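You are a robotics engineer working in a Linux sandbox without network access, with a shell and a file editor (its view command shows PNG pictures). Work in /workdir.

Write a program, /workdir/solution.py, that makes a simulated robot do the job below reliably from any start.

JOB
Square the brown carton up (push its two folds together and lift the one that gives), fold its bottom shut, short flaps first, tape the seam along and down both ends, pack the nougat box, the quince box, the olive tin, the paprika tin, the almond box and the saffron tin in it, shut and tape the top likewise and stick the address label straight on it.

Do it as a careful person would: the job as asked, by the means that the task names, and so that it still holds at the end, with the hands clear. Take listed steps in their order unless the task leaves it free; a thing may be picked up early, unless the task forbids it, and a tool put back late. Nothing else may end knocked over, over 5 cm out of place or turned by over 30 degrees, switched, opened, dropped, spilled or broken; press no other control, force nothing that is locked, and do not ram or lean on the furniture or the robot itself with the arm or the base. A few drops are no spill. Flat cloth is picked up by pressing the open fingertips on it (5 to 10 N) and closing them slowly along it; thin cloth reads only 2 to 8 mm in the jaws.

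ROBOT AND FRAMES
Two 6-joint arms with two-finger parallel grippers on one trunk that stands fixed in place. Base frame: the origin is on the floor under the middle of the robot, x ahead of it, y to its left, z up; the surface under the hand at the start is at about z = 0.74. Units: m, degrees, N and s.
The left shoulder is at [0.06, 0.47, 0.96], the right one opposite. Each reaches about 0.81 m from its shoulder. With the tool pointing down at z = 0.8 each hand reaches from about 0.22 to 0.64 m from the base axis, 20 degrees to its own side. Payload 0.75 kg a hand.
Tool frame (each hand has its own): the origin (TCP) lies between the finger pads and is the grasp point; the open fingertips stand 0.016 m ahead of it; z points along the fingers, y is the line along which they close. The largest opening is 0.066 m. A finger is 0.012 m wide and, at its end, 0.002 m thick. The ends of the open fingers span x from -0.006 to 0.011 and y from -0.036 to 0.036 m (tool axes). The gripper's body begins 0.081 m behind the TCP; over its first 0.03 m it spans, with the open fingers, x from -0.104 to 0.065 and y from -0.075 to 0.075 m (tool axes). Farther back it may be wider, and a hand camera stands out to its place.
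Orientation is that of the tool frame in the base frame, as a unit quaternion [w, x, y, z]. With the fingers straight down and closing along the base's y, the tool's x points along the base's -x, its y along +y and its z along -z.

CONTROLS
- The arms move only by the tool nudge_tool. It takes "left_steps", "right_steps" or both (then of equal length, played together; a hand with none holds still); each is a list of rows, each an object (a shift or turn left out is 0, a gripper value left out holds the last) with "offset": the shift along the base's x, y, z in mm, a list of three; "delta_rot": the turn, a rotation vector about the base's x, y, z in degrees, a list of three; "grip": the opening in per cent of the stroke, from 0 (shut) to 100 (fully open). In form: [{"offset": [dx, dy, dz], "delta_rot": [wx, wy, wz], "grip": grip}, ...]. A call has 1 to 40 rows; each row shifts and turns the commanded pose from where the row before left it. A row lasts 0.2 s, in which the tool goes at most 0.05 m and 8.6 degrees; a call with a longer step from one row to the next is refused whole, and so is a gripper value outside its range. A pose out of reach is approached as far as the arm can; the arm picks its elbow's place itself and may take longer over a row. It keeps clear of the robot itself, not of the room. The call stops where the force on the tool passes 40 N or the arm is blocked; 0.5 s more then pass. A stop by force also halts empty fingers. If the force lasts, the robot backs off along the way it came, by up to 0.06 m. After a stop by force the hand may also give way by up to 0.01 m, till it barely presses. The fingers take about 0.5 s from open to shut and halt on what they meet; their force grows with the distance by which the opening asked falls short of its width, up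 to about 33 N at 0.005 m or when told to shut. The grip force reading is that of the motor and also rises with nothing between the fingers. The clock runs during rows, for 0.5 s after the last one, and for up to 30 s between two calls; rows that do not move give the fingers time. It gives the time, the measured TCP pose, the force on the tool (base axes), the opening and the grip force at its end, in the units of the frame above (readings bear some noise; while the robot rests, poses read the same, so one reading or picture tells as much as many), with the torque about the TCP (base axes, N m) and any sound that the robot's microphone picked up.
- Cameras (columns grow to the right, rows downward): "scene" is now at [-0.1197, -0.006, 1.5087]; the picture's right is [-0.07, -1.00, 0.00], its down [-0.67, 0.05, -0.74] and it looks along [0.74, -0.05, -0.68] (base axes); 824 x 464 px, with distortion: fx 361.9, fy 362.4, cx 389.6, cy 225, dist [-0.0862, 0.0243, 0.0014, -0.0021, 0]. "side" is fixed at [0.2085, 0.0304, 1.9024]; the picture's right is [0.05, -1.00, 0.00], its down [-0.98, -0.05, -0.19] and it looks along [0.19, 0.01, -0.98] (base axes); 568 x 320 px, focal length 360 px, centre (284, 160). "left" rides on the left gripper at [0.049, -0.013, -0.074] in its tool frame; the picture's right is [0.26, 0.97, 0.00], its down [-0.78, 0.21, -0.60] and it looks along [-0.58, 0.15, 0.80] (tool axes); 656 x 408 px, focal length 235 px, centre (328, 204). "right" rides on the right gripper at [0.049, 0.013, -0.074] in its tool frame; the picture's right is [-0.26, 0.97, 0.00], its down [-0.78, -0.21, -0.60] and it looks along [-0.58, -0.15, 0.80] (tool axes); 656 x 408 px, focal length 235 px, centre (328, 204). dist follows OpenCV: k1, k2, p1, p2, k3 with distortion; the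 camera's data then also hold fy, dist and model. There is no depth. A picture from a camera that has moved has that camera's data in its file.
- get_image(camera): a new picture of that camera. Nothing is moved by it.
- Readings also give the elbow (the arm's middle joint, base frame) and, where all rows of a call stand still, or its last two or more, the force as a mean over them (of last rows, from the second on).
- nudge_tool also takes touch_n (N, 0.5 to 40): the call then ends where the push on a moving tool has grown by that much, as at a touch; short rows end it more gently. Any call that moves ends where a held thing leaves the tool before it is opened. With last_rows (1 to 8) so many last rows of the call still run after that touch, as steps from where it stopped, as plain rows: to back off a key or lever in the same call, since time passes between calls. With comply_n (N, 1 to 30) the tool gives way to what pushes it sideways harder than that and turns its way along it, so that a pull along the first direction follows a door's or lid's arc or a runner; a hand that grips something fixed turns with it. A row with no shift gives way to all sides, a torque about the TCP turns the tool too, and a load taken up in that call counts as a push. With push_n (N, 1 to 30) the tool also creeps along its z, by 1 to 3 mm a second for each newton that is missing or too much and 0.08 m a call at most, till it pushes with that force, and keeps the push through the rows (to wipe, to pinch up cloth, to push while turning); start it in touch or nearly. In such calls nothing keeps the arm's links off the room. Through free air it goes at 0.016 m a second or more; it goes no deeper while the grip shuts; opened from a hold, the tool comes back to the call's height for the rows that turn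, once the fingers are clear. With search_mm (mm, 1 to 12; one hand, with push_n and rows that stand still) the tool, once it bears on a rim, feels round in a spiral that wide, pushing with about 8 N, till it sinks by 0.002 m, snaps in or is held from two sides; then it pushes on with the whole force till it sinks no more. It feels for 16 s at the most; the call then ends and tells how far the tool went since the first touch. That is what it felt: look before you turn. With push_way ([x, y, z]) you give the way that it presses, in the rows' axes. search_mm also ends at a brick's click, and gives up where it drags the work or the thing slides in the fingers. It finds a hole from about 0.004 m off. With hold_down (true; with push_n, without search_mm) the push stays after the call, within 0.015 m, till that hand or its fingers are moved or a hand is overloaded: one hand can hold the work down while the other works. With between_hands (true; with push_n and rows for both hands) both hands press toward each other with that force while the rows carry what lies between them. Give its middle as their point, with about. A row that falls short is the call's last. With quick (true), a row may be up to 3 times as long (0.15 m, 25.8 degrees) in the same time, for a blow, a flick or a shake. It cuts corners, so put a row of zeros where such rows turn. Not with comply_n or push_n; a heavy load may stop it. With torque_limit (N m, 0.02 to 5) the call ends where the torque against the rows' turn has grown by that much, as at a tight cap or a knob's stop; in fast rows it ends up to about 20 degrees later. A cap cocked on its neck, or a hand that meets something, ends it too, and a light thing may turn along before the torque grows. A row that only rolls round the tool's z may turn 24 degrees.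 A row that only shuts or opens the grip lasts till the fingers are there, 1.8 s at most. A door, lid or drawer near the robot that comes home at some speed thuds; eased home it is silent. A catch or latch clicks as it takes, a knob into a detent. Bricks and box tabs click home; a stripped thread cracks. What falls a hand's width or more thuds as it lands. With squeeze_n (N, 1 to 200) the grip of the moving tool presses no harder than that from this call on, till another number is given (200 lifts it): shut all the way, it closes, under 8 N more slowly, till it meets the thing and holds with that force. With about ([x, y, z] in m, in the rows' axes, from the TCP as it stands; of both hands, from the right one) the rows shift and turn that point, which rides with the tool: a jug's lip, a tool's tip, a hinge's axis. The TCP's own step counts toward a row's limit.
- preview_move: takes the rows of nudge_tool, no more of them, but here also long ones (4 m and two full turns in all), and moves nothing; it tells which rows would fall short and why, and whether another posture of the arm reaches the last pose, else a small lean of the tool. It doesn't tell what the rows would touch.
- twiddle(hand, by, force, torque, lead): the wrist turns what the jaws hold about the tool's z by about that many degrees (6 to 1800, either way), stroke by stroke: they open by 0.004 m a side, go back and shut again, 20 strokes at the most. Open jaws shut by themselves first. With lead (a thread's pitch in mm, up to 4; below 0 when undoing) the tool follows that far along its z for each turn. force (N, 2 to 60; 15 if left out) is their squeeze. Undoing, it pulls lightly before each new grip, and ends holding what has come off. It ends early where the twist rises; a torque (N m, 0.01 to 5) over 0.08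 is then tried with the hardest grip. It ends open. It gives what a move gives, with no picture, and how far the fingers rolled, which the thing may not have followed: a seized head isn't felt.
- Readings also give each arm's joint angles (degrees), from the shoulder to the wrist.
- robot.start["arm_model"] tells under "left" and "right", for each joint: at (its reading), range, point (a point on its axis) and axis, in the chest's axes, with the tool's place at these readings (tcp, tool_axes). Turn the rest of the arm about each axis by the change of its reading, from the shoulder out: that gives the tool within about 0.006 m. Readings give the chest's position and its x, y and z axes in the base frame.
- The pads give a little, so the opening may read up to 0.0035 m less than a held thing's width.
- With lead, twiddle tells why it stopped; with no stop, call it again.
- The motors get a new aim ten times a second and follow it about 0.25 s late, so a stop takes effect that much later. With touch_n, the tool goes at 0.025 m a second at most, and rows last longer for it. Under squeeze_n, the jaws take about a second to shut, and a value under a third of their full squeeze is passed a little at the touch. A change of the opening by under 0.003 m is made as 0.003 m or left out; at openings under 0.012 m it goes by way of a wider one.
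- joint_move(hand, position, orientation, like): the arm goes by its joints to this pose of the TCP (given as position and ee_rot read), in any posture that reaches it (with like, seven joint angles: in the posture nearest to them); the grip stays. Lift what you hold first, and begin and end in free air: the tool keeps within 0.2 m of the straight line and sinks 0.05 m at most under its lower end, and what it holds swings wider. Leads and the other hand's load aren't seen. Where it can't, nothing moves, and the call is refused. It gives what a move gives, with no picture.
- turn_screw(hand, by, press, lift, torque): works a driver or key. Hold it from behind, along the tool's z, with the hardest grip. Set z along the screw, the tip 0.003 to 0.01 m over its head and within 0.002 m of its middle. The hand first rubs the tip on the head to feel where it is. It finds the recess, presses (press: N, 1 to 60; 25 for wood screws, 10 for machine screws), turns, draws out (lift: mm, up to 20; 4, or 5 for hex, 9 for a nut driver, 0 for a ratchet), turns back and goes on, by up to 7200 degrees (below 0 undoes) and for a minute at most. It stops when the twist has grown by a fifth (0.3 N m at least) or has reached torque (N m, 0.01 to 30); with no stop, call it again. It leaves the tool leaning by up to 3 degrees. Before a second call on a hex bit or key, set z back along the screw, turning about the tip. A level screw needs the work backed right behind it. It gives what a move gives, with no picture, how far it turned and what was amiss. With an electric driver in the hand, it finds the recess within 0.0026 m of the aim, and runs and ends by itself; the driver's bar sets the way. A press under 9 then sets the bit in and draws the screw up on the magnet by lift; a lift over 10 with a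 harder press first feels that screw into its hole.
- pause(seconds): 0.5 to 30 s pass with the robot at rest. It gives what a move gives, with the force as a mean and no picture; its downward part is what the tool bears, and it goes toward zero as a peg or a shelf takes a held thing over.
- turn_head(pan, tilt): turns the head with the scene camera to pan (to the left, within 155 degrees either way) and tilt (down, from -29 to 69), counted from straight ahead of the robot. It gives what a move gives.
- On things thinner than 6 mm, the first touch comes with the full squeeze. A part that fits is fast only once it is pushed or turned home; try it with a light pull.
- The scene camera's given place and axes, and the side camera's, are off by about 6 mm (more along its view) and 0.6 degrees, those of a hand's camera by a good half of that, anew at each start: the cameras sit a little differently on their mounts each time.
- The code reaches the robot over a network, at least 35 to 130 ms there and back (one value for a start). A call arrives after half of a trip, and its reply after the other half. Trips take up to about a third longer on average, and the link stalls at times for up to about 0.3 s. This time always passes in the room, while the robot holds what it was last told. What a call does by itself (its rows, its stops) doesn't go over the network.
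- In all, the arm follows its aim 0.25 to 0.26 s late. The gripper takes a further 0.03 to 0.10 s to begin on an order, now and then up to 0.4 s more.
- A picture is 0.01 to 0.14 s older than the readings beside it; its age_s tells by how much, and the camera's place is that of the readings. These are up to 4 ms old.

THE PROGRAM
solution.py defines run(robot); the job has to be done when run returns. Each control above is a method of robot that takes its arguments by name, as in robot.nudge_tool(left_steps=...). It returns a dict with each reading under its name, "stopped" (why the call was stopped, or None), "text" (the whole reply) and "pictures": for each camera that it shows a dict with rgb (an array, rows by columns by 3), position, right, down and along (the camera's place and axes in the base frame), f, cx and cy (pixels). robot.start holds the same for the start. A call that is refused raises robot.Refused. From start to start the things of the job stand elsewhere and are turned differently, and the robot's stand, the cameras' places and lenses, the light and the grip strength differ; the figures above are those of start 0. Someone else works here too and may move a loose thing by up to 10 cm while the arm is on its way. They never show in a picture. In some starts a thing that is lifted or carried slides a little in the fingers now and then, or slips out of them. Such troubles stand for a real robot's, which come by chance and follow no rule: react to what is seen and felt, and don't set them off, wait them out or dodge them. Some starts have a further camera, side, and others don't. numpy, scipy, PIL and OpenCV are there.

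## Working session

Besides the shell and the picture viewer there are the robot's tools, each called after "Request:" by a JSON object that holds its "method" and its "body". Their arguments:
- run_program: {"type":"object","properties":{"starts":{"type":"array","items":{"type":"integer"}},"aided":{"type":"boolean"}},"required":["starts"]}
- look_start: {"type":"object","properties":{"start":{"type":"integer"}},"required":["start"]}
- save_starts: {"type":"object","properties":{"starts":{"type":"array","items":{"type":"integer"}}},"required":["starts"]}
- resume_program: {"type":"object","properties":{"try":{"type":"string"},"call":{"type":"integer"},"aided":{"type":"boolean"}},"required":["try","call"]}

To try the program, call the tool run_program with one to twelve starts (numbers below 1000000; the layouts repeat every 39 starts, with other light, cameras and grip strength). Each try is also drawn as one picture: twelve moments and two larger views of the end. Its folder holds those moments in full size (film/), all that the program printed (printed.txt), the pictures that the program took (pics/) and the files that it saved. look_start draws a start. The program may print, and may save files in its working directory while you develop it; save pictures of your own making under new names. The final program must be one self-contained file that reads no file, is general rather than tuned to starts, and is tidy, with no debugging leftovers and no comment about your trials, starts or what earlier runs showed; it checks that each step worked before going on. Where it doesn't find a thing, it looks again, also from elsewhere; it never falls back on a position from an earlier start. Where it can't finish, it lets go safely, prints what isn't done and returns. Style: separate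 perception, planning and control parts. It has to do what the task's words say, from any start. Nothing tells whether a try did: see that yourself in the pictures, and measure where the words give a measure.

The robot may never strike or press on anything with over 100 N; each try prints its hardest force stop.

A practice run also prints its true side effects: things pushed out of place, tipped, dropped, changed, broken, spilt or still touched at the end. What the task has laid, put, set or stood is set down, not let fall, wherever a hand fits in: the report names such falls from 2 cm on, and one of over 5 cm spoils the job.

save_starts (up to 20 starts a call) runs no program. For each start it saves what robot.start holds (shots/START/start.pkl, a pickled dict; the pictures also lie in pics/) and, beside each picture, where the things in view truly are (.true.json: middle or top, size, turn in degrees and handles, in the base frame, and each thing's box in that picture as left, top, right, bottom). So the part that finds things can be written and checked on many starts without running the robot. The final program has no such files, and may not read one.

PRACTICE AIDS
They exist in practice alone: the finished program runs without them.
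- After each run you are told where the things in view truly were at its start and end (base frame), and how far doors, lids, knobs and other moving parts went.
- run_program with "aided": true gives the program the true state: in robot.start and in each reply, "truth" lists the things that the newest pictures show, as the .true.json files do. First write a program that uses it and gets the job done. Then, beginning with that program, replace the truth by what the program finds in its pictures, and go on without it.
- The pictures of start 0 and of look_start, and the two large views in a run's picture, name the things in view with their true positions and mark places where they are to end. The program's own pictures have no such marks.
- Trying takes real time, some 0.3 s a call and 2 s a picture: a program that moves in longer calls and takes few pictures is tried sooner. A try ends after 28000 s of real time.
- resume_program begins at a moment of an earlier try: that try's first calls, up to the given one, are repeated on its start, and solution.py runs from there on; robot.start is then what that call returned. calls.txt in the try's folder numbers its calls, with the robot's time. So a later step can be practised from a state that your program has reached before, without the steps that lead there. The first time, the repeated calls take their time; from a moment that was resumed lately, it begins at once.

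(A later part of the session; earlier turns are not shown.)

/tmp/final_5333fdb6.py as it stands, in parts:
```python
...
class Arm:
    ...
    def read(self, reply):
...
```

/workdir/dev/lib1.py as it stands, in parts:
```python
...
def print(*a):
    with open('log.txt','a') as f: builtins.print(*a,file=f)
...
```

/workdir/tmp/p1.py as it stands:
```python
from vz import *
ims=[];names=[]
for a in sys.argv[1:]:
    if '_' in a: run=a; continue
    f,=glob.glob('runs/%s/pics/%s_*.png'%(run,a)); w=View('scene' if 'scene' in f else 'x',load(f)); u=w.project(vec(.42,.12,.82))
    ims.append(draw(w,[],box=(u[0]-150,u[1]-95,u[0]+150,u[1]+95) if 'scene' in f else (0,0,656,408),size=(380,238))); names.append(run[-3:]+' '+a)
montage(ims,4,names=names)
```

Request:
{"method": "run_program", "body": {"starts": [578,602,674,614,626,655,637,636,606,642,603,648]}}

```text
start 578: the program ran to its end; ended at 1193 s after 572 calls; force stops 0; side effects: none; picture: runs/150_start578/film.png
truly, at the start (base frame, m): brown carton middle [0.479, 0.063, 0.742], turned -112.0 degrees; nougat box middle [0.426, 0.433, 0.762], turned 61.0 degrees; brown carton inside top [0.44, 0.078, 0.813], turned -112.0 degrees; quince box middle [0.471, 0.349, 0.767], turned 61.0 degrees; olive tin middle [0.521, 0.44, 0.765], turned 61.0 degrees; paprika tin middle [0.537, 0.302, 0.77], turned 61.0 degrees; almond box middle [0.591, 0.402, 0.768], turned 61.0 degrees; saffron tin middle [0.62, 0.321, 0.762], turned 61.0 degrees; address label middle [0.469, -0.522, 0.815], turned -60.0 degrees; brown carton back bottom flap middle [0.349, -0.036, 0.751], turned to 0.0 degrees (shut 90.0, open 0.0); brown carton back wall middle [0.427, -0.067, 0.751], turned to 178.0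 degrees (shut 90.0, open 0.0); brown carton front bottom flap middle [0.401, 0.094, 0.742], turned to 0.0 degrees (shut 90.0, open 0.0); goods board middle [0.514, 0.385, 0.745], turned 61.0 degrees; brown carton left bottom flap middle [0.418, 0.125, 0.748], turned to 0.0 degrees (shut 90.0, open 0.0); brown carton back top flap middle [0.505, -0.098, 0.751], turned to 0.0 degrees (shut 90.0, open 0.0); brown carton left wall middle [0.492, 0.095, 0.748], turned to 2.0 degrees (shut 90.0, open 0.0)
truly, at the end (base frame, m): brown carton middle [0.338, 0.016, 0.79], turned 29.0 degrees; nougat box middle [0.427, -0.024, 0.759], turned 118.0 degrees; quince box middle [0.389, -0.074, 0.76], turned -62.0 degrees; olive tin middle [0.311, -0.059, 0.762], turned -62.0 degrees; paprika tin middle [0.355, -0.01, 0.763], turned 119.0 degrees; almond box middle [0.388, -0.072, 0.795], turned -62.0 degrees; saffron tin middle [0.353, -0.01, 0.795], turned -58.0 degrees; address label middle [0.391, -0.079, 0.841], turned -61.0 degrees; label feeder middle [0.502, -0.503, 0.777], turned -60.0 degrees; green tape gun middle [0.447, -0.325, 0.769], turned -3.0 degrees; goods board middle [0.514, 0.385, 0.745], turned 61.0 degrees
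truly, parts that move: brown carton back bottom flap turns from 90 (shut) to 0 (open) degrees: 0 at the start, -9.7 to 90.5 on the way, 90 at the end; brown carton back wall turns from 90 (shut) to 0 (open) degrees: 178 at the start, 45 to 178 on the way, 89.8 at the end; brown carton front bottom flap turns from 90 (shut) to 0 (open) degrees: 0 at the start, -1.7 to 90.5 on the way, 90 at the end; brown carton left bottom flap turns from 90 (shut) to 0 (open) degrees: 0 at the start, 0 to 141.3 on the way, 89.7 at the end; brown carton back top flap turns from 90 (shut) to 0 (open) degrees: 0 at the start, -125.9 to 90.6 on the way, 90.5 at the end; brown carton left wall turns from 90 (shut) to 0 (open) degrees: 2 at the start, 2 to 135 on the way, 90.2 at the end; brown carton left top flap turns from 90 (shut) to 0 (open) degrees: 0 at the start, -0.2 to 139 on the way, 92.6 at the end; brown carton front top flap turns from 90 (shut) to 0 (open) degrees: 0 at the start, -123 to 90.6 on the way, 90.5 at the end

start 602: the program ran to its end; ended at 1163 s after 601 calls; force stops 0; side effects: none; picture: runs/150_start602/film.png
truly, at the start (base frame, m): brown carton middle [0.406, 0.068, 0.742], turned -90.0 degrees; nougat box middle [0.415, 0.449, 0.762], turned 79.0 degrees; brown carton inside top [0.363, 0.068, 0.813], turned -90.0 degrees; quince box middle [0.484, 0.383, 0.767], turned 79.0 degrees; olive tin middle [0.503, 0.485, 0.765], turned 79.0 degrees; paprika tin middle [0.56, 0.358, 0.77], turned 79.0 degrees; almond box middle [0.582, 0.469, 0.768], turned 79.0 degrees; saffron tin middle [0.634, 0.401, 0.762], turned 79.0 degrees; address label middle [0.437, -0.415, 0.815], turned -90.0 degrees; brown carton back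 bottom flap middle [0.322, -0.072, 0.751], turned to 0.0 degrees (shut 90.0, open 0.0); brown carton front bottom flap middle [0.322, 0.068, 0.742], turned to 0.0 degrees (shut 90.0, open 0.0); brown carton left bottom flap middle [0.326, 0.103, 0.748], turned to 0.0 degrees (shut 90.0, open 0.0); brown carton back wall middle [0.405, -0.072, 0.751], turned to 178.0 degrees (shut 90.0, open 0.0); brown carton left wall middle [0.406, 0.103, 0.748], turned to 2.0 degrees (shut 90.0, open 0.0); brown carton back top flap middle [0.489, -0.072, 0.751], turned to 0.0 degrees (shut 90.0, open 0.0); brown carton front top flap middle [0.489, 0.068, 0.742], turned to 0.0 degrees (shut 90.0, open 0.0)
truly, at the end (base frame, m): brown carton middle [0.33, 0.019, 0.79], turned 30.0 degrees; nougat box middle [0.42, -0.02, 0.759], turned 119.0 degrees; brown carton inside top [0.366, -0.043, 0.748], turned 30.0 degrees; quince box middle [0.383, -0.071, 0.76], turned 120.0 degrees; olive tin middle [0.306, -0.056, 0.762], turned 122.0 degrees; paprika tin middle [0.344, -0.01, 0.763], turned 118.0 degrees; almond box middle [0.38, -0.07, 0.795], turned 121.0 degrees; saffron tin middle [0.349, -0.004, 0.795], turned -61.0 degrees; address label middle [0.388, -0.071, 0.84], turned -60.0 degrees; label feeder middle [0.475, -0.415, 0.777], turned -90.0 degrees; goods board middle [0.513, 0.43, 0.745], turned 79.0 degrees; green tape gun middle [0.432, -0.268, 0.769], turned -3.0 degrees
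truly, parts that move: brown carton back bottom flap turns from 90 (shut) to 0 (open) degrees: 0 at the start, -9.8 to 90.6 on the way, 90 at the end; brown carton front bottom flap turns from 90 (shut) to 0 (open) degrees: 0 at the start, -2.4 to 90.6 on the way, 90 at the end; brown carton left bottom flap turns from 90 (shut) to 0 (open) degrees: 0 at the start, 0 to 142.6 on the way, 89.7 at the end; brown carton back wall turns from 90 (shut) to 0 (open) degrees: 178 at the start, 45 to 178 on the way, 90.6 at the end; brown carton left wall turns from 90 (shut) to 0 (open) degrees: 2 at the start, 2 to 135 on the way, 89.4 at the end; brown carton back top flap turns from 90 (shut) to 0 (open) degrees: 0 at the start, -125.4 to 90.7 on the way, 90.6 at the end; brown carton front top flap turns from 90 (shut) to 0 (open) degrees: 0 at the start, -125.7 to 90.8 on the way, 90.6 at the end; brown carton left top flap turns from 90 (shut) to 0 (open) degrees: 0 at the start, -0.4 to 139.4 on the way, 93.5 at the end

start 674: the program ran to its end; ended at 1144 s after 562 calls; force stops 0; side effects: none; picture: runs/150_start674/film.png
truly, at the start (base frame, m): brown carton middle [0.439, 0.079, 0.742], turned -80.0 degrees; nougat box middle [0.552, 0.312, 0.762], turned -96.0 degrees; brown carton inside top [0.398, 0.071, 0.813], turned -80.0 degrees; quince box middle [0.479, 0.373, 0.767], turned -96.0 degrees; olive tin middle [0.467, 0.269, 0.765], turned -96.0 degrees; paprika tin middle [0.4, 0.392, 0.77], turned -96.0 degrees; almond box middle [0.388, 0.278, 0.768], turned -96.0 degrees; saffron tin middle [0.33, 0.342, 0.762], turned -96.0 degrees; address label middle [0.473, -0.434, 0.815], turned -95.0 degrees; brown carton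 back bottom flap middle [0.382, -0.074, 0.751], turned to 0.0 degrees (shut 90.0, open 0.0); brown carton front bottom flap middle [0.357, 0.064, 0.742], turned to 0.0 degrees (shut 90.0, open 0.0); brown carton back wall middle [0.464, -0.059, 0.751], turned to 178.0 degrees (shut 90.0, open 0.0); goods board middle [0.453, 0.323, 0.745], turned -96.0 degrees; brown carton left bottom flap middle [0.354, 0.099, 0.748], turned to 0.0 degrees (shut 90.0, open 0.0); brown carton left wall middle [0.433, 0.113, 0.748], turned to 2.0 degrees (shut 90.0, open 0.0); brown carton back top flap middle [0.547, -0.044, 0.751], turned to 0.0 degrees (shut 90.0, open 0.0)
truly, at the end (base frame, m): brown carton middle [0.336, 0.02, 0.79], turned 29.0 degrees; nougat box middle [0.426, -0.019, 0.759], turned -61.0 degrees; brown carton inside top [0.372, -0.042, 0.748], turned 29.0 degrees; quince box middle [0.384, -0.069, 0.76], turned 118.0 degrees; olive tin middle [0.309, -0.049, 0.762], turned -61.0 degrees; paprika tin middle [0.35, -0.009, 0.763], turned -62.0 degrees; almond box middle [0.384, -0.069, 0.795], turned 118.0 degrees; saffron tin middle [0.352, -0.006, 0.795], turned 119.0 degrees; address label middle [0.39, -0.071, 0.84], turned -62.0 degrees; label feeder middle [0.511, -0.438, 0.777], turned -95.0 degrees; goods board middle [0.453, 0.323, 0.745], turned -96.0 degrees; green tape gun middle [0.455, -0.252, 0.769], turned 1.0 degrees
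truly, parts that move: brown carton back bottom flap turns from 90 (shut) to 0 (open) degrees: 0 at the start, -8.2 to 90.7 on the way, 90 at the end; brown carton front bottom flap turns from 90 (shut) to 0 (open) degrees: 0 at the start, -1.5 to 90.7 on the way, 90 at the end; brown carton back wall turns from 90 (shut) to 0 (open) degrees: 178 at the start, 45 to 178 on the way, 90.1 at the end; brown carton left bottom flap turns from 90 (shut) to 0 (open) degrees: 0 at the start, 0 to 140.3 on the way, 89.7 at the end; brown carton left wall turns from 90 (shut) to 0 (open) degrees: 2 at the start, 2 to 135 on the way, 89.9 at the end; brown carton back top flap turns from 90 (shut) to 0 (open) degrees: 0 at the start, -126.5 to 90.8 on the way, 90.7 at the end; brown carton front top flap turns from 90 (shut) to 0 (open) degrees: 0 at the start, -125 to 90.8 on the way, 90.6 at the end; brown carton left top flap turns from 90 (shut) to 0 (open) degrees: 0 at the start, -0.3 to 138.9 on the way, 94.4 at the end

start 614: the program ran to its end; ended at 1156 s after 564 calls; force stops 0; side effects: none; picture: runs/150_start614/film.png
truly, at the start (base frame, m): nougat box middle [0.623, 0.414, 0.762], turned -105.0 degrees; brown carton inside top [0.391, 0.166, 0.813], turned -120.0 degrees; quince box middle [0.559, 0.485, 0.767], turned -105.0 degrees; olive tin middle [0.532, 0.385, 0.765], turned -105.0 degrees; paprika tin middle [0.484, 0.515, 0.77], turned -105.0 degrees; almond box middle [0.455, 0.405, 0.768], turned -105.0 degrees; saffron tin middle [0.407, 0.477, 0.762], turned -105.0 degrees; address label middle [0.448, -0.465, 0.815], turned -58.0 degrees; brown carton back bottom flap middle [0.285, 0.065, 0.751], turned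 to 0.0 degrees (shut 90.0, open 0.0); brown carton back wall middle [0.358, 0.023, 0.751], turned to 178.0 degrees (shut 90.0, open 0.0); brown carton back top flap middle [0.431, -0.018, 0.751], turned to 0.0 degrees (shut 90.0, open 0.0); brown carton front bottom flap middle [0.354, 0.186, 0.742], turned to 0.0 degrees (shut 90.0, open 0.0); brown carton left bottom flap middle [0.375, 0.215, 0.748], turned to 0.0 degrees (shut 90.0, open 0.0); brown carton left wall middle [0.445, 0.175, 0.748], turned to 2.0 degrees (shut 90.0, open 0.0); brown carton front top flap middle [0.5, 0.103, 0.742], turned to 0.0 degrees (shut 90.0, open 0.0); brown carton left top flap middle [0.514, 0.136, 0.748], turned to 0.0 degrees (shut 90.0, open 0.0)
truly, at the end (base frame, m): brown carton middle [0.343, 0.015, 0.79], turned 29.0 degrees; nougat box middle [0.431, -0.027, 0.759], turned 119.0 degrees; quince box middle [0.394, -0.077, 0.76], turned 119.0 degrees; olive tin middle [0.315, -0.055, 0.762], turned 122.0 degrees; paprika tin middle [0.358, -0.014, 0.763], turned 120.0 degrees; almond box middle [0.393, -0.074, 0.795], turned -61.0 degrees; saffron tin middle [0.355, -0.013, 0.795], turned 119.0 degrees; address label middle [0.398, -0.078, 0.84], turned -61.0 degrees; label feeder middle [0.48, -0.445, 0.777], turned -58.0 degrees; goods board middle [0.526, 0.44, 0.745], turned -105.0 degrees; green tape gun middle [0.43, -0.268, 0.769], turned -4.0 degrees
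truly, parts that move: brown carton back bottom flap turns from 90 (shut) to 0 (open) degrees: 0 at the start, -9.5 to 90.8 on the way, 90 at the end; brown carton back wall turns from 90 (shut) to 0 (open) degrees: 178 at the start, 45 to 178 on the way, 90.3 at the end; brown carton back top flap turns from 90 (shut) to 0 (open) degrees: 0 at the start, -124.4 to 90.7 on the way, 90.5 at the end; brown carton front bottom flap turns from 90 (shut) to 0 (open) degrees: 0 at the start, -1.5 to 90.8 on the way, 90 at the end; brown carton left bottom flap turns from 90 (shut) to 0 (open) degrees: 0 at the start, 0 to 144.7 on the way, 89.7 at the end; brown carton left wall turns from 90 (shut) to 0 (open) degrees: 2 at the start, 2 to 135 on the way, 89.7 at the end; brown carton front top flap turns from 90 (shut) to 0 (open) degrees: 0 at the start, -123.9 to 90.7 on the way, 90.5 at the end; brown carton left top flap turns from 90 (shut) to 0 (open) degrees: 0 at the start, 0 to 139.6 on the way, 92.8 at the end

start 626: the program ran to its end; ended at 1289 s after 620 calls; force stops 0; side effects: none; picture: runs/150_start626/film.png
truly, at the start (base frame, m): brown carton middle [0.413, 0.015, 0.742], turned -89.0 degrees; nougat box middle [0.337, 0.191, 0.762], turned 178.0 degrees; brown carton inside top [0.371, 0.014, 0.814], turned -89.0 degrees; quince box middle [0.393, 0.269, 0.767], turned 178.0 degrees; olive tin middle [0.289, 0.273, 0.765], turned 178.0 degrees; paprika tin middle [0.406, 0.348, 0.77], turned 178.0 degrees; almond box middle [0.292, 0.353, 0.768], turned 178.0 degrees; saffron tin middle [0.352, 0.415, 0.762], turned 178.0 degrees; address label middle [0.346, -0.504, 0.815], turned -83.0 degrees; brown carton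 back bottom flap middle [0.332, -0.127, 0.751], turned to 0.0 degrees (shut 90.0, open 0.0); brown carton back wall middle [0.416, -0.125, 0.751], turned to 178.0 degrees (shut 90.0, open 0.0); brown carton front bottom flap middle [0.329, 0.013, 0.742], turned to -0.0 degrees (shut 90.0, open 0.0); brown carton left bottom flap middle [0.333, 0.048, 0.748], turned to 0.0 degrees (shut 90.0, open 0.0); brown carton left wall middle [0.412, 0.05, 0.748], turned to 2.0 degrees (shut 90.0, open 0.0); goods board middle [0.341, 0.291, 0.745], turned 178.0 degrees; brown carton back top flap middle [0.5, -0.123, 0.751], turned to 0.0 degrees (shut 90.0, open 0.0)
truly, at the end (base frame, m): brown carton middle [0.34, 0.017, 0.79], turned 30.0 degrees; nougat box middle [0.429, -0.02, 0.759], turned -60.0 degrees; brown carton inside top [0.376, -0.045, 0.748], turned 30.0 degrees; quince box middle [0.39, -0.073, 0.76], turned -60.0 degrees; olive tin middle [0.313, -0.053, 0.762], turned -58.0 degrees; paprika tin middle [0.355, -0.007, 0.763], turned -60.0 degrees; almond box middle [0.393, -0.071, 0.795], turned -63.0 degrees; saffron tin middle [0.362, -0.017, 0.795], turned 121.0 degrees; address label middle [0.396, -0.077, 0.84], turned -61.0 degrees; label feeder middle [0.383, -0.499, 0.777], turned -83.0 degrees; green tape gun middle [0.37, -0.285, 0.769], turned -13.0 degrees; goods board middle [0.341, 0.291, 0.745], turned 178.0 degrees
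truly, parts that move: brown carton back bottom flap turns from 90 (shut) to 0 (open) degrees: 0 at the start, -9.3 to 90.6 on the way, 90 at the end; brown carton back wall turns from 90 (shut) to 0 (open) degrees: 178 at the start, 45 to 178 on the way, 89.9 at the end; brown carton front bottom flap turns from 90 (shut) to 0 (open) degrees: -0 at the start, -2 to 90.6 on the way, 90 at the end; brown carton left bottom flap turns from 90 (shut) to 0 (open) degrees: 0 at the start, 0 to 141.4 on the way, 89.7 at the end; brown carton left wall turns from 90 (shut) to 0 (open) degrees: 2 at the start, 2 to 135 on the way, 90.1 at the end; brown carton back top flap turns from 90 (shut) to 0 (open) degrees: 0 at the start, -124.6 to 90.8 on the way, 90.6 at the end; brown carton front top flap turns from 90 (shut) to 0 (open) degrees: -0 at the start, -123.9 to 90.8 on the way, 90.6 at the end; brown carton left top flap turns from 90 (shut) to 0 (open) degrees: 0 at the start, 0 to 139.2 on the way, 93.9 at the end

start 655: the program ran to its end; ended at 1182 s after 588 calls; force stops 0; side effects: none; picture: runs/150_start655/film.png
truly, at the start (base frame, m): brown carton middle [0.349, 0.05, 0.742], turned -96.0 degrees; nougat box middle [0.519, 0.29, 0.762], turned -114.0 degrees; brown carton inside top [0.307, 0.055, 0.813], turned -96.0 degrees; quince box middle [0.467, 0.37, 0.767], turned -114.0 degrees; olive tin middle [0.425, 0.274, 0.765], turned -114.0 degrees; paprika tin middle [0.398, 0.411, 0.77], turned -114.0 degrees; almond box middle [0.352, 0.306, 0.768], turned -114.0 degrees; saffron tin middle [0.316, 0.384, 0.762], turned -114.0 degrees; address label middle [0.436, -0.511, 0.815], turned -53.0 degrees; goods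 board middle [0.428, 0.33, 0.745], turned -114.0 degrees; brown carton back bottom flap middle [0.25, -0.08, 0.751], turned to 0.0 degrees (shut 90.0, open 0.0); brown carton back wall middle [0.333, -0.089, 0.751], turned to 178.0 degrees (shut 90.0, open 0.0); brown carton front bottom flap middle [0.265, 0.059, 0.742], turned to 0.0 degrees (shut 90.0, open 0.0); brown carton left bottom flap middle [0.273, 0.094, 0.748], turned to 0.0 degrees (shut 90.0, open 0.0); brown carton left wall middle [0.352, 0.085, 0.748], turned to 2.0 degrees (shut 90.0, open 0.0); brown carton back top flap middle [0.417, -0.098, 0.751], turned to 0.0 degrees (shut 90.0, open 0.0)
truly, at the end (base frame, m): brown carton middle [0.339, 0.023, 0.79], turned 29.0 degrees; nougat box middle [0.428, -0.018, 0.759], turned 117.0 degrees; brown carton inside top [0.373, -0.04, 0.748], turned 29.0 degrees; quince box middle [0.391, -0.066, 0.76], turned -60.0 degrees; olive tin middle [0.311, -0.049, 0.762], turned -63.0 degrees; paprika tin middle [0.355, -0.007, 0.763], turned -65.0 degrees; almond box middle [0.388, -0.065, 0.795], turned 117.0 degrees; saffron tin middle [0.352, 0.0, 0.795], turned 120.0 degrees; address label middle [0.392, -0.069, 0.84], turned -61.0 degrees; label feeder middle [0.466, -0.489, 0.777], turned -53.0 degrees; goods board middle [0.428, 0.33, 0.745], turned -114.0 degrees; green tape gun middle [0.448, -0.28, 0.769], turned -1.0 degrees
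truly, parts that move: brown carton back bottom flap turns from 90 (shut) to 0 (open) degrees: 0 at the start, -9.9 to 90.5 on the way, 90 at the end; brown carton back wall turns from 90 (shut) to 0 (open) degrees: 178 at the start, 45 to 178 on the way, 90.3 at the end; brown carton front bottom flap turns from 90 (shut) to 0 (open) degrees: 0 at the start, -2.4 to 90.5 on the way, 90 at the end; brown carton left bottom flap turns from 90 (shut) to 0 (open) degrees: 0 at the start, 0 to 140.4 on the way, 89.7 at the end; brown carton left wall turns from 90 (shut) to 0 (open) degrees: 2 at the start, 2 to 135 on the way, 89.7 at the end; brown carton back top flap turns from 90 (shut) to 0 (open) degrees: 0 at the start, -125.3 to 90.6 on the way, 90.5 at the end; brown carton front top flap turns from 90 (shut) to 0 (open) degrees: 0 at the start, -124.4 to 90.6 on the way, 90.5 at the end; brown carton left top flap turns from 90 (shut) to 0 (open) degrees: 0 at the start, 0 to 139.2 on the way, 92.2 at the end

start 637: the program ran to its end; ended at 1061 s after 545 calls; force stops 0; side effects: none; picture: runs/150_start637/film.png
truly, at the start (base frame, m): brown carton middle [0.432, -0.013, 0.742], turned -77.0 degrees; nougat box middle [0.423, 0.295, 0.762], turned 88.0 degrees; brown carton inside top [0.391, -0.023, 0.813], turned -77.0 degrees; quince box middle [0.501, 0.24, 0.767], turned 88.0 degrees; olive tin middle [0.504, 0.344, 0.765], turned 88.0 degrees; paprika tin middle [0.581, 0.228, 0.77], turned 88.0 degrees; almond box middle [0.584, 0.342, 0.768], turned 88.0 degrees; saffron tin middle [0.646, 0.283, 0.762], turned 88.0 degrees; address label middle [0.498, -0.527, 0.815], turned -108.0 degrees; brown carton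 left bottom flap middle [0.346, 0.002, 0.748], turned to 0.0 degrees (shut 90.0, open 0.0); brown carton front bottom flap middle [0.35, -0.033, 0.742], turned to 0.0 degrees (shut 90.0, open 0.0); brown carton back bottom flap middle [0.383, -0.169, 0.751], turned to 0.0 degrees (shut 90.0, open 0.0); brown carton left wall middle [0.424, 0.021, 0.748], turned to 2.0 degrees (shut 90.0, open 0.0); brown carton back wall middle [0.464, -0.149, 0.751], turned to 178.0 degrees (shut 90.0, open 0.0); goods board middle [0.523, 0.292, 0.745], turned 88.0 degrees; brown carton left top flap middle [0.501, 0.039, 0.748], turned to 0.0 degrees (shut 90.0, open 0.0)
truly, at the end (base frame, m): brown carton middle [0.33, 0.021, 0.79], turned 29.0 degrees; nougat box middle [0.418, -0.017, 0.759], turned -61.0 degrees; brown carton inside top [0.365, -0.041, 0.748], turned 29.0 degrees; quince box middle [0.381, -0.066, 0.76], turned 120.0 degrees; olive tin middle [0.306, -0.047, 0.762], turned 120.0 degrees; paprika tin middle [0.344, -0.006, 0.763], turned 117.0 degrees; almond box middle [0.38, -0.065, 0.795], turned -61.0 degrees; saffron tin middle [0.343, -0.006, 0.795], turned 122.0 degrees; address label middle [0.385, -0.071, 0.84], turned -61.0 degrees; label feeder middle [0.535, -0.538, 0.777], turned -108.0 degrees; green tape gun middle [0.506, -0.377, 0.769], turned -4.0 degrees; goods board middle [0.523, 0.292, 0.745], turned 88.0 degrees
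truly, parts that move: brown carton left bottom flap turns from 90 (shut) to 0 (open) degrees: 0 at the start, 0 to 140 on the way, 89.7 at the end; brown carton front bottom flap turns from 90 (shut) to 0 (open) degrees: 0 at the start, -2 to 90.6 on the way, 90 at the end; brown carton back bottom flap turns from 90 (shut) to 0 (open) degrees: 0 at the start, -9.9 to 90.6 on the way, 90 at the end; brown carton left wall turns from 90 (shut) to 0 (open) degrees: 2 at the start, 2 to 135 on the way, 89.9 at the end; brown carton back wall turns from 90 (shut) to 0 (open) degrees: 178 at the start, 45 to 178 on the way, 90.1 at the end; brown carton left top flap turns from 90 (shut) to 0 (open) degrees: 0 at the start, 0 to 138.3 on the way, 94.4 at the end; brown carton front top flap turns from 90 (shut) to 0 (open) degrees: 0 at the start, -123.2 to 90.8 on the way, 90.6 at the end; brown carton back top flap turns from 90 (shut) to 0 (open) degrees: 0 at the start, -121.4 to 90.8 on the way, 90.7 at the end

start 636: the program ran to its end; ended at 1353 s after 654 calls; force stops 0; side effects: none; picture: runs/150_start636/film.png
truly, at the start (base frame, m): brown carton middle [0.462, 0.034, 0.742], turned -123.0 degrees; nougat box middle [0.47, 0.331, 0.762], turned 88.0 degrees; brown carton inside top [0.427, 0.057, 0.813], turned -123.0 degrees; quince box middle [0.548, 0.276, 0.767], turned 88.0 degrees; olive tin middle [0.552, 0.38, 0.765], turned 88.0 degrees; paprika tin middle [0.628, 0.262, 0.77], turned 88.0 degrees; almond box middle [0.632, 0.376, 0.768], turned 88.0 degrees; saffron tin middle [0.694, 0.317, 0.762], turned 88.0 degrees; address label middle [0.45, -0.517, 0.815], turned -68.0 degrees; brown carton back bottom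 flap middle [0.315, -0.037, 0.751], turned to 0.0 degrees (shut 90.0, open 0.0); brown carton back wall middle [0.386, -0.083, 0.751], turned to 178.0 degrees (shut 90.0, open 0.0); brown carton back top flap middle [0.456, -0.129, 0.751], turned to 0.0 degrees (shut 90.0, open 0.0); brown carton front bottom flap middle [0.392, 0.08, 0.742], turned to 0.0 degrees (shut 90.0, open 0.0); brown carton left bottom flap middle [0.414, 0.107, 0.748], turned to 0.0 degrees (shut 90.0, open 0.0); brown carton left wall middle [0.481, 0.064, 0.748], turned to 2.0 degrees (shut 90.0, open 0.0); brown carton front top flap middle [0.532, -0.011, 0.742], turned to 0.0 degrees (shut 90.0, open 0.0)
truly, at the end (base frame, m): brown carton middle [0.336, 0.017, 0.79], turned 29.0 degrees; nougat box middle [0.423, -0.022, 0.759], turned -62.0 degrees; quince box middle [0.386, -0.074, 0.76], turned 121.0 degrees; olive tin middle [0.311, -0.054, 0.762], turned 117.0 degrees; paprika tin middle [0.35, -0.014, 0.763], turned 121.0 degrees; almond box middle [0.387, -0.075, 0.795], turned 121.0 degrees; saffron tin middle [0.351, -0.009, 0.795], turned 118.0 degrees; address label middle [0.388, -0.074, 0.84], turned -62.0 degrees; label feeder middle [0.485, -0.503, 0.777], turned -68.0 degrees; green tape gun middle [0.448, -0.314, 0.769], turned 3.0 degrees; goods board middle [0.57, 0.327, 0.745], turned 88.0 degrees
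truly, parts that move: brown carton back bottom flap turns from 90 (shut) to 0 (open) degrees: 0 at the start, -9.9 to 90.6 on the way, 90 at the end; brown carton back wall turns from 90 (shut) to 0 (open) degrees: 178 at the start, 45 to 178 on the way, 90.3 at the end; brown carton back top flap turns from 90 (shut) to 0 (open) degrees: 0 at the start, -127.3 to 90.8 on the way, 90.6 at the end; brown carton front bottom flap turns from 90 (shut) to 0 (open) degrees: 0 at the start, -2.7 to 90.6 on the way, 90 at the end; brown carton left bottom flap turns from 90 (shut) to 0 (open) degrees: 0 at the start, 0 to 140.6 on the way, 89.7 at the end; brown carton left wall turns from 90 (shut) to 0 (open) degrees: 2 at the start, 2 to 135 on the way, 89.7 at the end; brown carton front top flap turns from 90 (shut) to 0 (open) degrees: 0 at the start, -123 to 90.8 on the way, 90.6 at the end; brown carton left top flap turns from 90 (shut) to 0 (open) degrees: 0 at the start, 0 to 139.3 on the way, 94.1 at the end

start 606: the program ran to its end; ended at 1205 s after 612 calls; force stops 0; side effects: none; picture: runs/150_start606/film.png
truly, at the start (base frame, m): brown carton middle [0.433, 0.027, 0.742], turned -82.0 degrees; nougat box middle [0.494, 0.258, 0.762], turned 168.0 degrees; brown carton inside top [0.391, 0.021, 0.813], turned -82.0 degrees; quince box middle [0.562, 0.325, 0.767], turned 168.0 degrees; olive tin middle [0.461, 0.347, 0.765], turned 168.0 degrees; paprika tin middle [0.589, 0.401, 0.77], turned 168.0 degrees; almond box middle [0.478, 0.425, 0.768], turned 168.0 degrees; saffron tin middle [0.547, 0.476, 0.762], turned 168.0 degrees; address label middle [0.419, -0.497, 0.815], turned -66.0 degrees; brown carton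 front bottom flap middle [0.35, 0.015, 0.742], turned to 0.0 degrees (shut 90.0, open 0.0); brown carton left bottom flap middle [0.349, 0.05, 0.748], turned to 0.0 degrees (shut 90.0, open 0.0); brown carton back bottom flap middle [0.371, -0.124, 0.751], turned to 0.0 degrees (shut 90.0, open 0.0); brown carton left wall middle [0.428, 0.062, 0.748], turned to 2.0 degrees (shut 90.0, open 0.0); brown carton back wall middle [0.454, -0.111, 0.751], turned to 178.0 degrees (shut 90.0, open 0.0); goods board middle [0.516, 0.356, 0.745], turned 168.0 degrees; brown carton left top flap middle [0.507, 0.073, 0.748], turned to 0.0 degrees (shut 90.0, open 0.0)
truly, at the end (base frame, m): brown carton middle [0.328, 0.022, 0.79], turned 30.0 degrees; nougat box middle [0.416, -0.016, 0.759], turned 119.0 degrees; quince box middle [0.566, 0.325, 0.767], turned 167.0 degrees; olive tin middle [0.303, -0.05, 0.762], turned 120.0 degrees; paprika tin middle [0.345, -0.008, 0.763], turned 120.0 degrees; almond box middle [0.379, -0.068, 0.761], turned 119.0 degrees; saffron tin middle [0.344, -0.003, 0.795], turned -60.0 degrees; address label middle [0.386, -0.069, 0.84], turned -60.0 degrees; label feeder middle [0.454, -0.481, 0.777], turned -66.0 degrees; green tape gun middle [0.486, -0.301, 0.769], turned -3.0 degrees; goods board middle [0.516, 0.356, 0.745], turned 168.0 degrees
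truly, parts that move: brown carton front bottom flap turns from 90 (shut) to 0 (open) degrees: 0 at the start, -2.9 to 90.6 on the way, 90 at the end; brown carton left bottom flap turns from 90 (shut) to 0 (open) degrees: 0 at the start, 0 to 138.7 on the way, 89.7 at the end; brown carton back bottom flap turns from 90 (shut) to 0 (open) degrees: 0 at the start, -9.9 to 90.6 on the way, 90 at the end; brown carton left wall turns from 90 (shut) to 0 (open) degrees: 2 at the start, 2 to 135 on the way, 89.7 at the end; brown carton back wall turns from 90 (shut) to 0 (open) degrees: 178 at the start, 45 to 178 on the way, 90.3 at the end; brown carton left top flap turns from 90 (shut) to 0 (open) degrees: 0 at the start, 0 to 139.3 on the way, 93.6 at the end; brown carton front top flap turns from 90 (shut) to 0 (open) degrees: 0 at the start, -124.8 to 90.7 on the way, 90.6 at the end; brown carton back top flap turns from 90 (shut) to 0 (open) degrees: 0 at the start, -124.5 to 90.7 on the way, 90.6 at the end

start 642: the program ran to its end; ended at 1145 s after 572 calls; force stops 0; side effects: none; picture: runs/150_start642/film.png
truly, at the start (base frame, m): brown carton middle [0.469, -0.025, 0.742], turned -111.0 degrees; nougat box middle [0.538, 0.22, 0.762], turned 164.0 degrees; brown carton inside top [0.43, -0.01, 0.813], turned -111.0 degrees; quince box middle [0.61, 0.283, 0.767], turned 164.0 degrees; olive tin middle [0.51, 0.311, 0.765], turned 164.0 degrees; paprika tin middle [0.641, 0.357, 0.77], turned 164.0 degrees; almond box middle [0.531, 0.388, 0.768], turned 164.0 degrees; saffron tin middle [0.604, 0.434, 0.762], turned 164.0 degrees; address label middle [0.479, -0.486, 0.815], turned -103.0 degrees; brown carton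 back bottom flap middle [0.341, -0.126, 0.751], turned to 0.0 degrees (shut 90.0, open 0.0); brown carton front bottom flap middle [0.391, 0.005, 0.742], turned to 0.0 degrees (shut 90.0, open 0.0); brown carton left bottom flap middle [0.407, 0.036, 0.748], turned to 0.0 degrees (shut 90.0, open 0.0); brown carton back wall middle [0.419, -0.156, 0.751], turned to 178.0 degrees (shut 90.0, open 0.0); brown carton left wall middle [0.482, 0.007, 0.748], turned to 2.0 degrees (shut 90.0, open 0.0); goods board middle [0.565, 0.316, 0.745], turned 164.0 degrees; brown carton back top flap middle [0.497, -0.186, 0.751], turned to 0.0 degrees (shut 90.0, open 0.0)
truly, at the end (base frame, m): brown carton middle [0.33, 0.016, 0.79], turned 30.0 degrees; nougat box middle [0.421, -0.027, 0.759], turned 119.0 degrees; quince box middle [0.382, -0.075, 0.76], turned 119.0 degrees; olive tin middle [0.306, -0.056, 0.762], turned -64.0 degrees; paprika tin middle [0.348, -0.017, 0.763], turned 120.0 degrees; almond box middle [0.383, -0.077, 0.795], turned 120.0 degrees; saffron tin middle [0.346, -0.014, 0.795], turned 120.0 degrees; address label middle [0.386, -0.075, 0.84], turned -60.0 degrees; label feeder middle [0.516, -0.495, 0.777], turned -103.0 degrees; green tape gun middle [0.552, -0.305, 0.769], turned 5.0 degrees; goods board middle [0.565, 0.316, 0.745], turned 164.0 degrees
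truly, parts that move: brown carton back bottom flap turns from 90 (shut) to 0 (open) degrees: 0 at the start, -10.2 to 90.5 on the way, 90 at the end; brown carton front bottom flap turns from 90 (shut) to 0 (open) degrees: 0 at the start, -3.3 to 90.5 on the way, 90 at the end; brown carton left bottom flap turns from 90 (shut) to 0 (open) degrees: 0 at the start, 0 to 142.7 on the way, 89.7 at the end; brown carton back wall turns from 90 (shut) to 0 (open) degrees: 178 at the start, 45 to 178 on the way, 89.9 at the end; brown carton left wall turns from 90 (shut) to 0 (open) degrees: 2 at the start, 2 to 135 on the way, 90.1 at the end; brown carton back top flap turns from 90 (shut) to 0 (open) degrees: 0 at the start, -123.1 to 90.8 on the way, 90.6 at the end; brown carton front top flap turns from 90 (shut) to 0 (open) degrees: 0 at the start, -123.3 to 90.8 on the way, 90.6 at the end; brown carton left top flap turns from 90 (shut) to 0 (open) degrees: 0 at the start, 0 to 139.2 on the way, 94.3 at the end

start 603: the program ran to its end; ended at 1086 s after 526 calls; force stops 0; side effects: none; picture: runs/150_start603/film.png
truly, at the start (base frame, m): brown carton middle [0.469, -0.025, 0.742], turned -111.0 degrees; nougat box middle [0.538, 0.22, 0.762], turned 164.0 degrees; brown carton inside top [0.43, -0.01, 0.813], turned -111.0 degrees; quince box middle [0.61, 0.283, 0.767], turned 164.0 degrees; olive tin middle [0.51, 0.311, 0.765], turned 164.0 degrees; paprika tin middle [0.641, 0.357, 0.77], turned 164.0 degrees; almond box middle [0.531, 0.388, 0.768], turned 164.0 degrees; saffron tin middle [0.604, 0.434, 0.762], turned 164.0 degrees; address label middle [0.479, -0.486, 0.815], turned -103.0 degrees; brown carton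 back bottom flap middle [0.341, -0.126, 0.751], turned to 0.0 degrees (shut 90.0, open 0.0); brown carton back wall middle [0.419, -0.156, 0.751], turned to 178.0 degrees (shut 90.0, open 0.0); brown carton front bottom flap middle [0.391, 0.005, 0.742], turned to 0.0 degrees (shut 90.0, open 0.0); brown carton left bottom flap middle [0.407, 0.036, 0.748], turned to 0.0 degrees (shut 90.0, open 0.0); brown carton back top flap middle [0.497, -0.186, 0.751], turned to 0.0 degrees (shut 90.0, open 0.0); brown carton left wall middle [0.482, 0.007, 0.748], turned to 2.0 degrees (shut 90.0, open 0.0); goods board middle [0.565, 0.316, 0.745], turned 164.0 degrees
truly, at the end (base frame, m): brown carton middle [0.331, 0.017, 0.79], turned 29.0 degrees; nougat box middle [0.421, -0.023, 0.759], turned 119.0 degrees; brown carton inside top [0.367, -0.046, 0.748], turned 29.0 degrees; quince box middle [0.381, -0.073, 0.76], turned 120.0 degrees; olive tin middle [0.305, -0.054, 0.762], turned 120.0 degrees; paprika tin middle [0.35, -0.013, 0.763], turned 120.0 degrees; almond box middle [0.382, -0.072, 0.795], turned 121.0 degrees; saffron tin middle [0.347, -0.012, 0.795], turned 120.0 degrees; address label middle [0.386, -0.074, 0.84], turned -61.0 degrees; label feeder middle [0.516, -0.495, 0.777], turned -103.0 degrees; green tape gun middle [0.546, -0.299, 0.769], turned 8.0 degrees; goods board middle [0.565, 0.316, 0.745], turned 164.0 degrees
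truly, parts that move: brown carton back bottom flap turns from 90 (shut) to 0 (open) degrees: 0 at the start, -9.5 to 90.7 on the way, 90 at the end; brown carton back wall turns from 90 (shut) to 0 (open) degrees: 178 at the start, 45 to 178 on the way, 90.1 at the end; brown carton front bottom flap turns from 90 (shut) to 0 (open) degrees: 0 at the start, -2.4 to 90.7 on the way, 90 at the end; brown carton left bottom flap turns from 90 (shut) to 0 (open) degrees: 0 at the start, 0 to 139.8 on the way, 89.7 at the end; brown carton back top flap turns from 90 (shut) to 0 (open) degrees: 0 at the start, -126.5 to 90.8 on the way, 90.7 at the end; brown carton left wall turns from 90 (shut) to 0 (open) degrees: 2 at the start, 2 to 135 on the way, 89.9 at the end; brown carton front top flap turns from 90 (shut) to 0 (open) degrees: 0 at the start, -121.4 to 90.8 on the way, 90.6 at the end; brown carton left top flap turns from 90 (shut) to 0 (open) degrees: 0 at the start, 0 to 139.1 on the way, 94.3 at the end

start 648: the program ran to its end; ended at 1061 s after 517 calls; force stops 0; side effects: none; picture: runs/150_start648/film.png
truly, at the start (base frame, m): brown carton middle [0.459, 0.018, 0.742], turned -105.0 degrees; nougat box middle [0.472, 0.355, 0.762], turned 107.0 degrees; brown carton inside top [0.419, 0.029, 0.813], turned -105.0 degrees; quince box middle [0.564, 0.328, 0.767], turned 107.0 degrees; olive tin middle [0.533, 0.428, 0.765], turned 107.0 degrees; paprika tin middle [0.643, 0.342, 0.77], turned 107.0 degrees; almond box middle [0.61, 0.451, 0.768], turned 107.0 degrees; saffron tin middle [0.688, 0.416, 0.762], turned 107.0 degrees; address label middle [0.52, -0.506, 0.815], turned -77.0 degrees; brown carton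 back bottom flap middle [0.342, -0.095, 0.751], turned to 0.0 degrees (shut 90.0, open 0.0); goods board middle [0.568, 0.384, 0.745], turned 107.0 degrees; brown carton front bottom flap middle [0.379, 0.04, 0.742], turned to 0.0 degrees (shut 90.0, open 0.0); brown carton left bottom flap middle [0.392, 0.073, 0.748], turned to 0.0 degrees (shut 90.0, open 0.0); brown carton back wall middle [0.423, -0.117, 0.751], turned to 178.0 degrees (shut 90.0, open 0.0); brown carton left wall middle [0.469, 0.052, 0.748], turned to 2.0 degrees (shut 90.0, open 0.0); brown carton back top flap middle [0.504, -0.139, 0.751], turned to 0.0 degrees (shut 90.0, open 0.0)
truly, at the end (base frame, m): brown carton middle [0.332, 0.016, 0.79], turned 29.0 degrees; nougat box middle [0.422, -0.024, 0.759], turned 118.0 degrees; brown carton inside top [0.367, -0.047, 0.748], turned 29.0 degrees; quince box middle [0.383, -0.074, 0.76], turned 119.0 degrees; olive tin middle [0.306, -0.055, 0.762], turned -62.0 degrees; paprika tin middle [0.347, -0.012, 0.763], turned 118.0 degrees; almond box middle [0.383, -0.074, 0.795], turned 119.0 degrees; saffron tin middle [0.346, -0.007, 0.795], turned 116.0 degrees; address label middle [0.388, -0.079, 0.841], turned -62.0 degrees; label feeder middle [0.558, -0.497, 0.777], turned -77.0 degrees; green tape gun middle [0.509, -0.319, 0.769], turned 2.0 degrees; goods board middle [0.568, 0.384, 0.745], turned 107.0 degrees
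truly, parts that move: brown carton back bottom flap turns from 90 (shut) to 0 (open) degrees: 0 at the start, -10.3 to 90.7 on the way, 90 at the end; brown carton front bottom flap turns from 90 (shut) to 0 (open) degrees: 0 at the start, -3 to 90.7 on the way, 90 at the end; brown carton left bottom flap turns from 90 (shut) to 0 (open) degrees: 0 at the start, 0 to 138.9 on the way, 89.7 at the end; brown carton back wall turns from 90 (shut) to 0 (open) degrees: 178 at the start, 45 to 178 on the way, 90.5 at the end; brown carton left wall turns from 90 (shut) to 0 (open) degrees: 2 at the start, 2 to 135 on the way, 89.5 at the end; brown carton back top flap turns from 90 (shut) to 0 (open) degrees: 0 at the start, -125.7 to 90.7 on the way, 90.6 at the end; brown carton left top flap turns from 90 (shut) to 0 (open) degrees: 0 at the start, 0 to 139.4 on the way, 93 at the end; brown carton front top flap turns from 90 (shut) to 0 (open) degrees: 0 at the start, -121.2 to 90.7 on the way, 90.5 at the end
```

```bash
cd /workdir && cp solution.py /tmp/final_bb278c4e.py; export PYTHONPATH=dev:tmp:$PYTHONPATH OMP_NUM_THREADS=1; for d in runs/150_*; do echo $d: $(cat $d/printed.txt); ls $d/pics | grep png | sort -n | sed 's/.*_\(.\)[a-z]*.png/\1/' | tr -d '\n' | cut -c22-; done; ls runs/150_start606/pics | grep png | sort -n | sed -n 60,100p | sed 's/.png//' | tr '\n' ' '
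```

```text
runs/150_start578:
sslrssssssssssssssssssssssssssssrssrlssssssssllsllssllllsllsllllsllsllslllsssssssssssssssssssssssssssrssrlrrrrsss
runs/150_start602:
ssrssssssssssssssssssssssssssssssssssssrssrlssssssssllsllsllsllsllslllssssssssssssssssssssssrssrlrrsss
runs/150_start603:
ssrssssssssssssssssssssssssssrssrlssssssssllsllsllsllslllslllssssssssssssssssssssrssrlrrsss
runs/150_start606:
ssrssssssssssssssssssssssssssssssssssssssrssrlssssssssllsllslllsllsllslllssssssssssssssssssssrssrlrrsss
runs/150_start614:
ssrssssssssssssssssssssssssssssssssrssrlssssssssllsllsllsllslllsllssssssssssssssssssssrssrlrrsss
runs/150_start626:
ssrsrsssssssssssssssssssssssssssssssssrssrlssssssssssllsllsllsllsllsllsssssssssssssssssssssssssrssrlrrssssr
runs/150_start636:
ssrssssssssssssssssssssssssssssssssssrssrlssssssssllssllllsllllsllslllsllllslllllsllsllslllsssssssssssssssssssssssrssrlrrsss
runs/150_start637:
ssrssssssssssssssssssssssssssssrssrlssssssssllsllsllsllslllslllssssssssssssssssssssssrssrlrrsss
runs/150_start642:
ssrssssssssssssssssssssssssssssssrssrlssssssssllsllsllsllsllslllssssssssssssssssssssrssrlrrsss
runs/150_start648:
ssrssssssssssssssssssssssssrssrlssssssssssllsllsllsllsllslllsssssssssssssssssssssrssrlrrsss
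runs/150_start655:
ssrsssssssssssssssssssssssssssssssssssssrssrlssssssssllsllsllsllsllsllsssssssssssssssssssssssrssrlrrsss
runs/150_start674:
ssrsssssssssssssssssssssssssssssssrssrlssssssssllsllslllslllslllslllsssssssssssssssssssssrssrlrrsss
285_scene 287_scene 289_scene 312_right 314_scene 315_scene 317_right 320_left 324_scene 332_scene 337_scene 351_scene 352_scene 355_scene 367_scene 368_scene 370_left 375_left 380_scene 389_left 391_left 399_scene 401_left 403_left 408_left 413_scene 422_left 427_left 432_scene 441_left 443_left 448_scene 456_left 458_left 461_left 466_scene 476_scene 488_scene 489_scene 492_scene 501_scene 
```

```bash
cd /workdir && export PYTHONPATH=dev:tmp:$PYTHONPATH OMP_NUM_THREADS=1; python3 tmp/p1.py 150_start606 368 380 389 391 399 401 403 408; grep -n get_image runs/150_start606/calls.txt | sed -n 77,80p; python3 - <<'E'
L=open('runs/150_start606/calls.txt').read().splitlines()
g=[i for i,l in enumerate(L) if 'get_image' in l]
print(*L[g[75]:g[79]+1],sep='\n')
E
sed -n 41,63p src/g_job.py; sed -n 81,86p src/g_job.py
```

```text
370:370 737.8 s get_image
372:372 741.7 s get_image
374:374 744.4 s get_image
379:379 749.1 s get_image
362 721.1 s get_image
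363 723.8 s nudge_tool
364 726.0 s nudge_tool
365 727.6 s nudge_tool
366 728.7 s nudge_tool
367 729.5 s nudge_tool
368 733.4 s nudge_tool
369 737.6 s nudge_tool
370 737.8 s get_image
371 741.6 s nudge_tool
372 741.7 s get_image
373 744.4 s nudge_tool
374 744.4 s get_image
375 746.7 s nudge_tool
376 747.5 s nudge_tool
377 748.3 s nudge_tool
378 749.0 s nudge_tool
379 749.1 s get_image
    def go_to(self, hand, q, opening=None, **options):
        """Takes an arm round everything to this posture."""
        arm = self.arms[hand]
        gap_at = self.gap_at(hand, opening=max(arm.opening, opening or 0))
        for _ in range(3):
            way = route(hand, arm.wanted + arm.zero, q, gap_at)
            if self.carrying(self.body.travel({hand: way}, grip=None if opening is None else {hand: opening}, **options)):
                return
        raise Failure(f"the {hand} arm is held up on its way")

    def park(self, *hands):
        for hand in hands:
            self.go_to(hand, PARK[hand])

    def approach(self, hand, strokes, opening=None, flips=(False,), but=()):
        """Takes the hand to the start of the best of these strokes, and returns that."""
        gap_at = self.gap_at(hand, ("carton", "table", *but), opening)
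        margin, index, q = best_stroke(hand, strokes, gap_at, self.arms[hand].q, flips)
        if margin < -25:
            raise Failure(f"the {hand} hand has no room to work")
        self.go_to(hand, q, opening)
        return strokes[index]

    def follow(self, strokes, first=0, last=None, **options):
        """Goes through some stops of each hand's stroke; False if the hands were held up."""
        stops = {h: stroke[first:last] for h, stroke in strokes.items()}
        return self.carrying(self.body.move({h: [pose for pose, _ in s] for h, s in stops.items()},
                                            {h: [push for _, push in s] for h, s in stops.items()}, **options))
```

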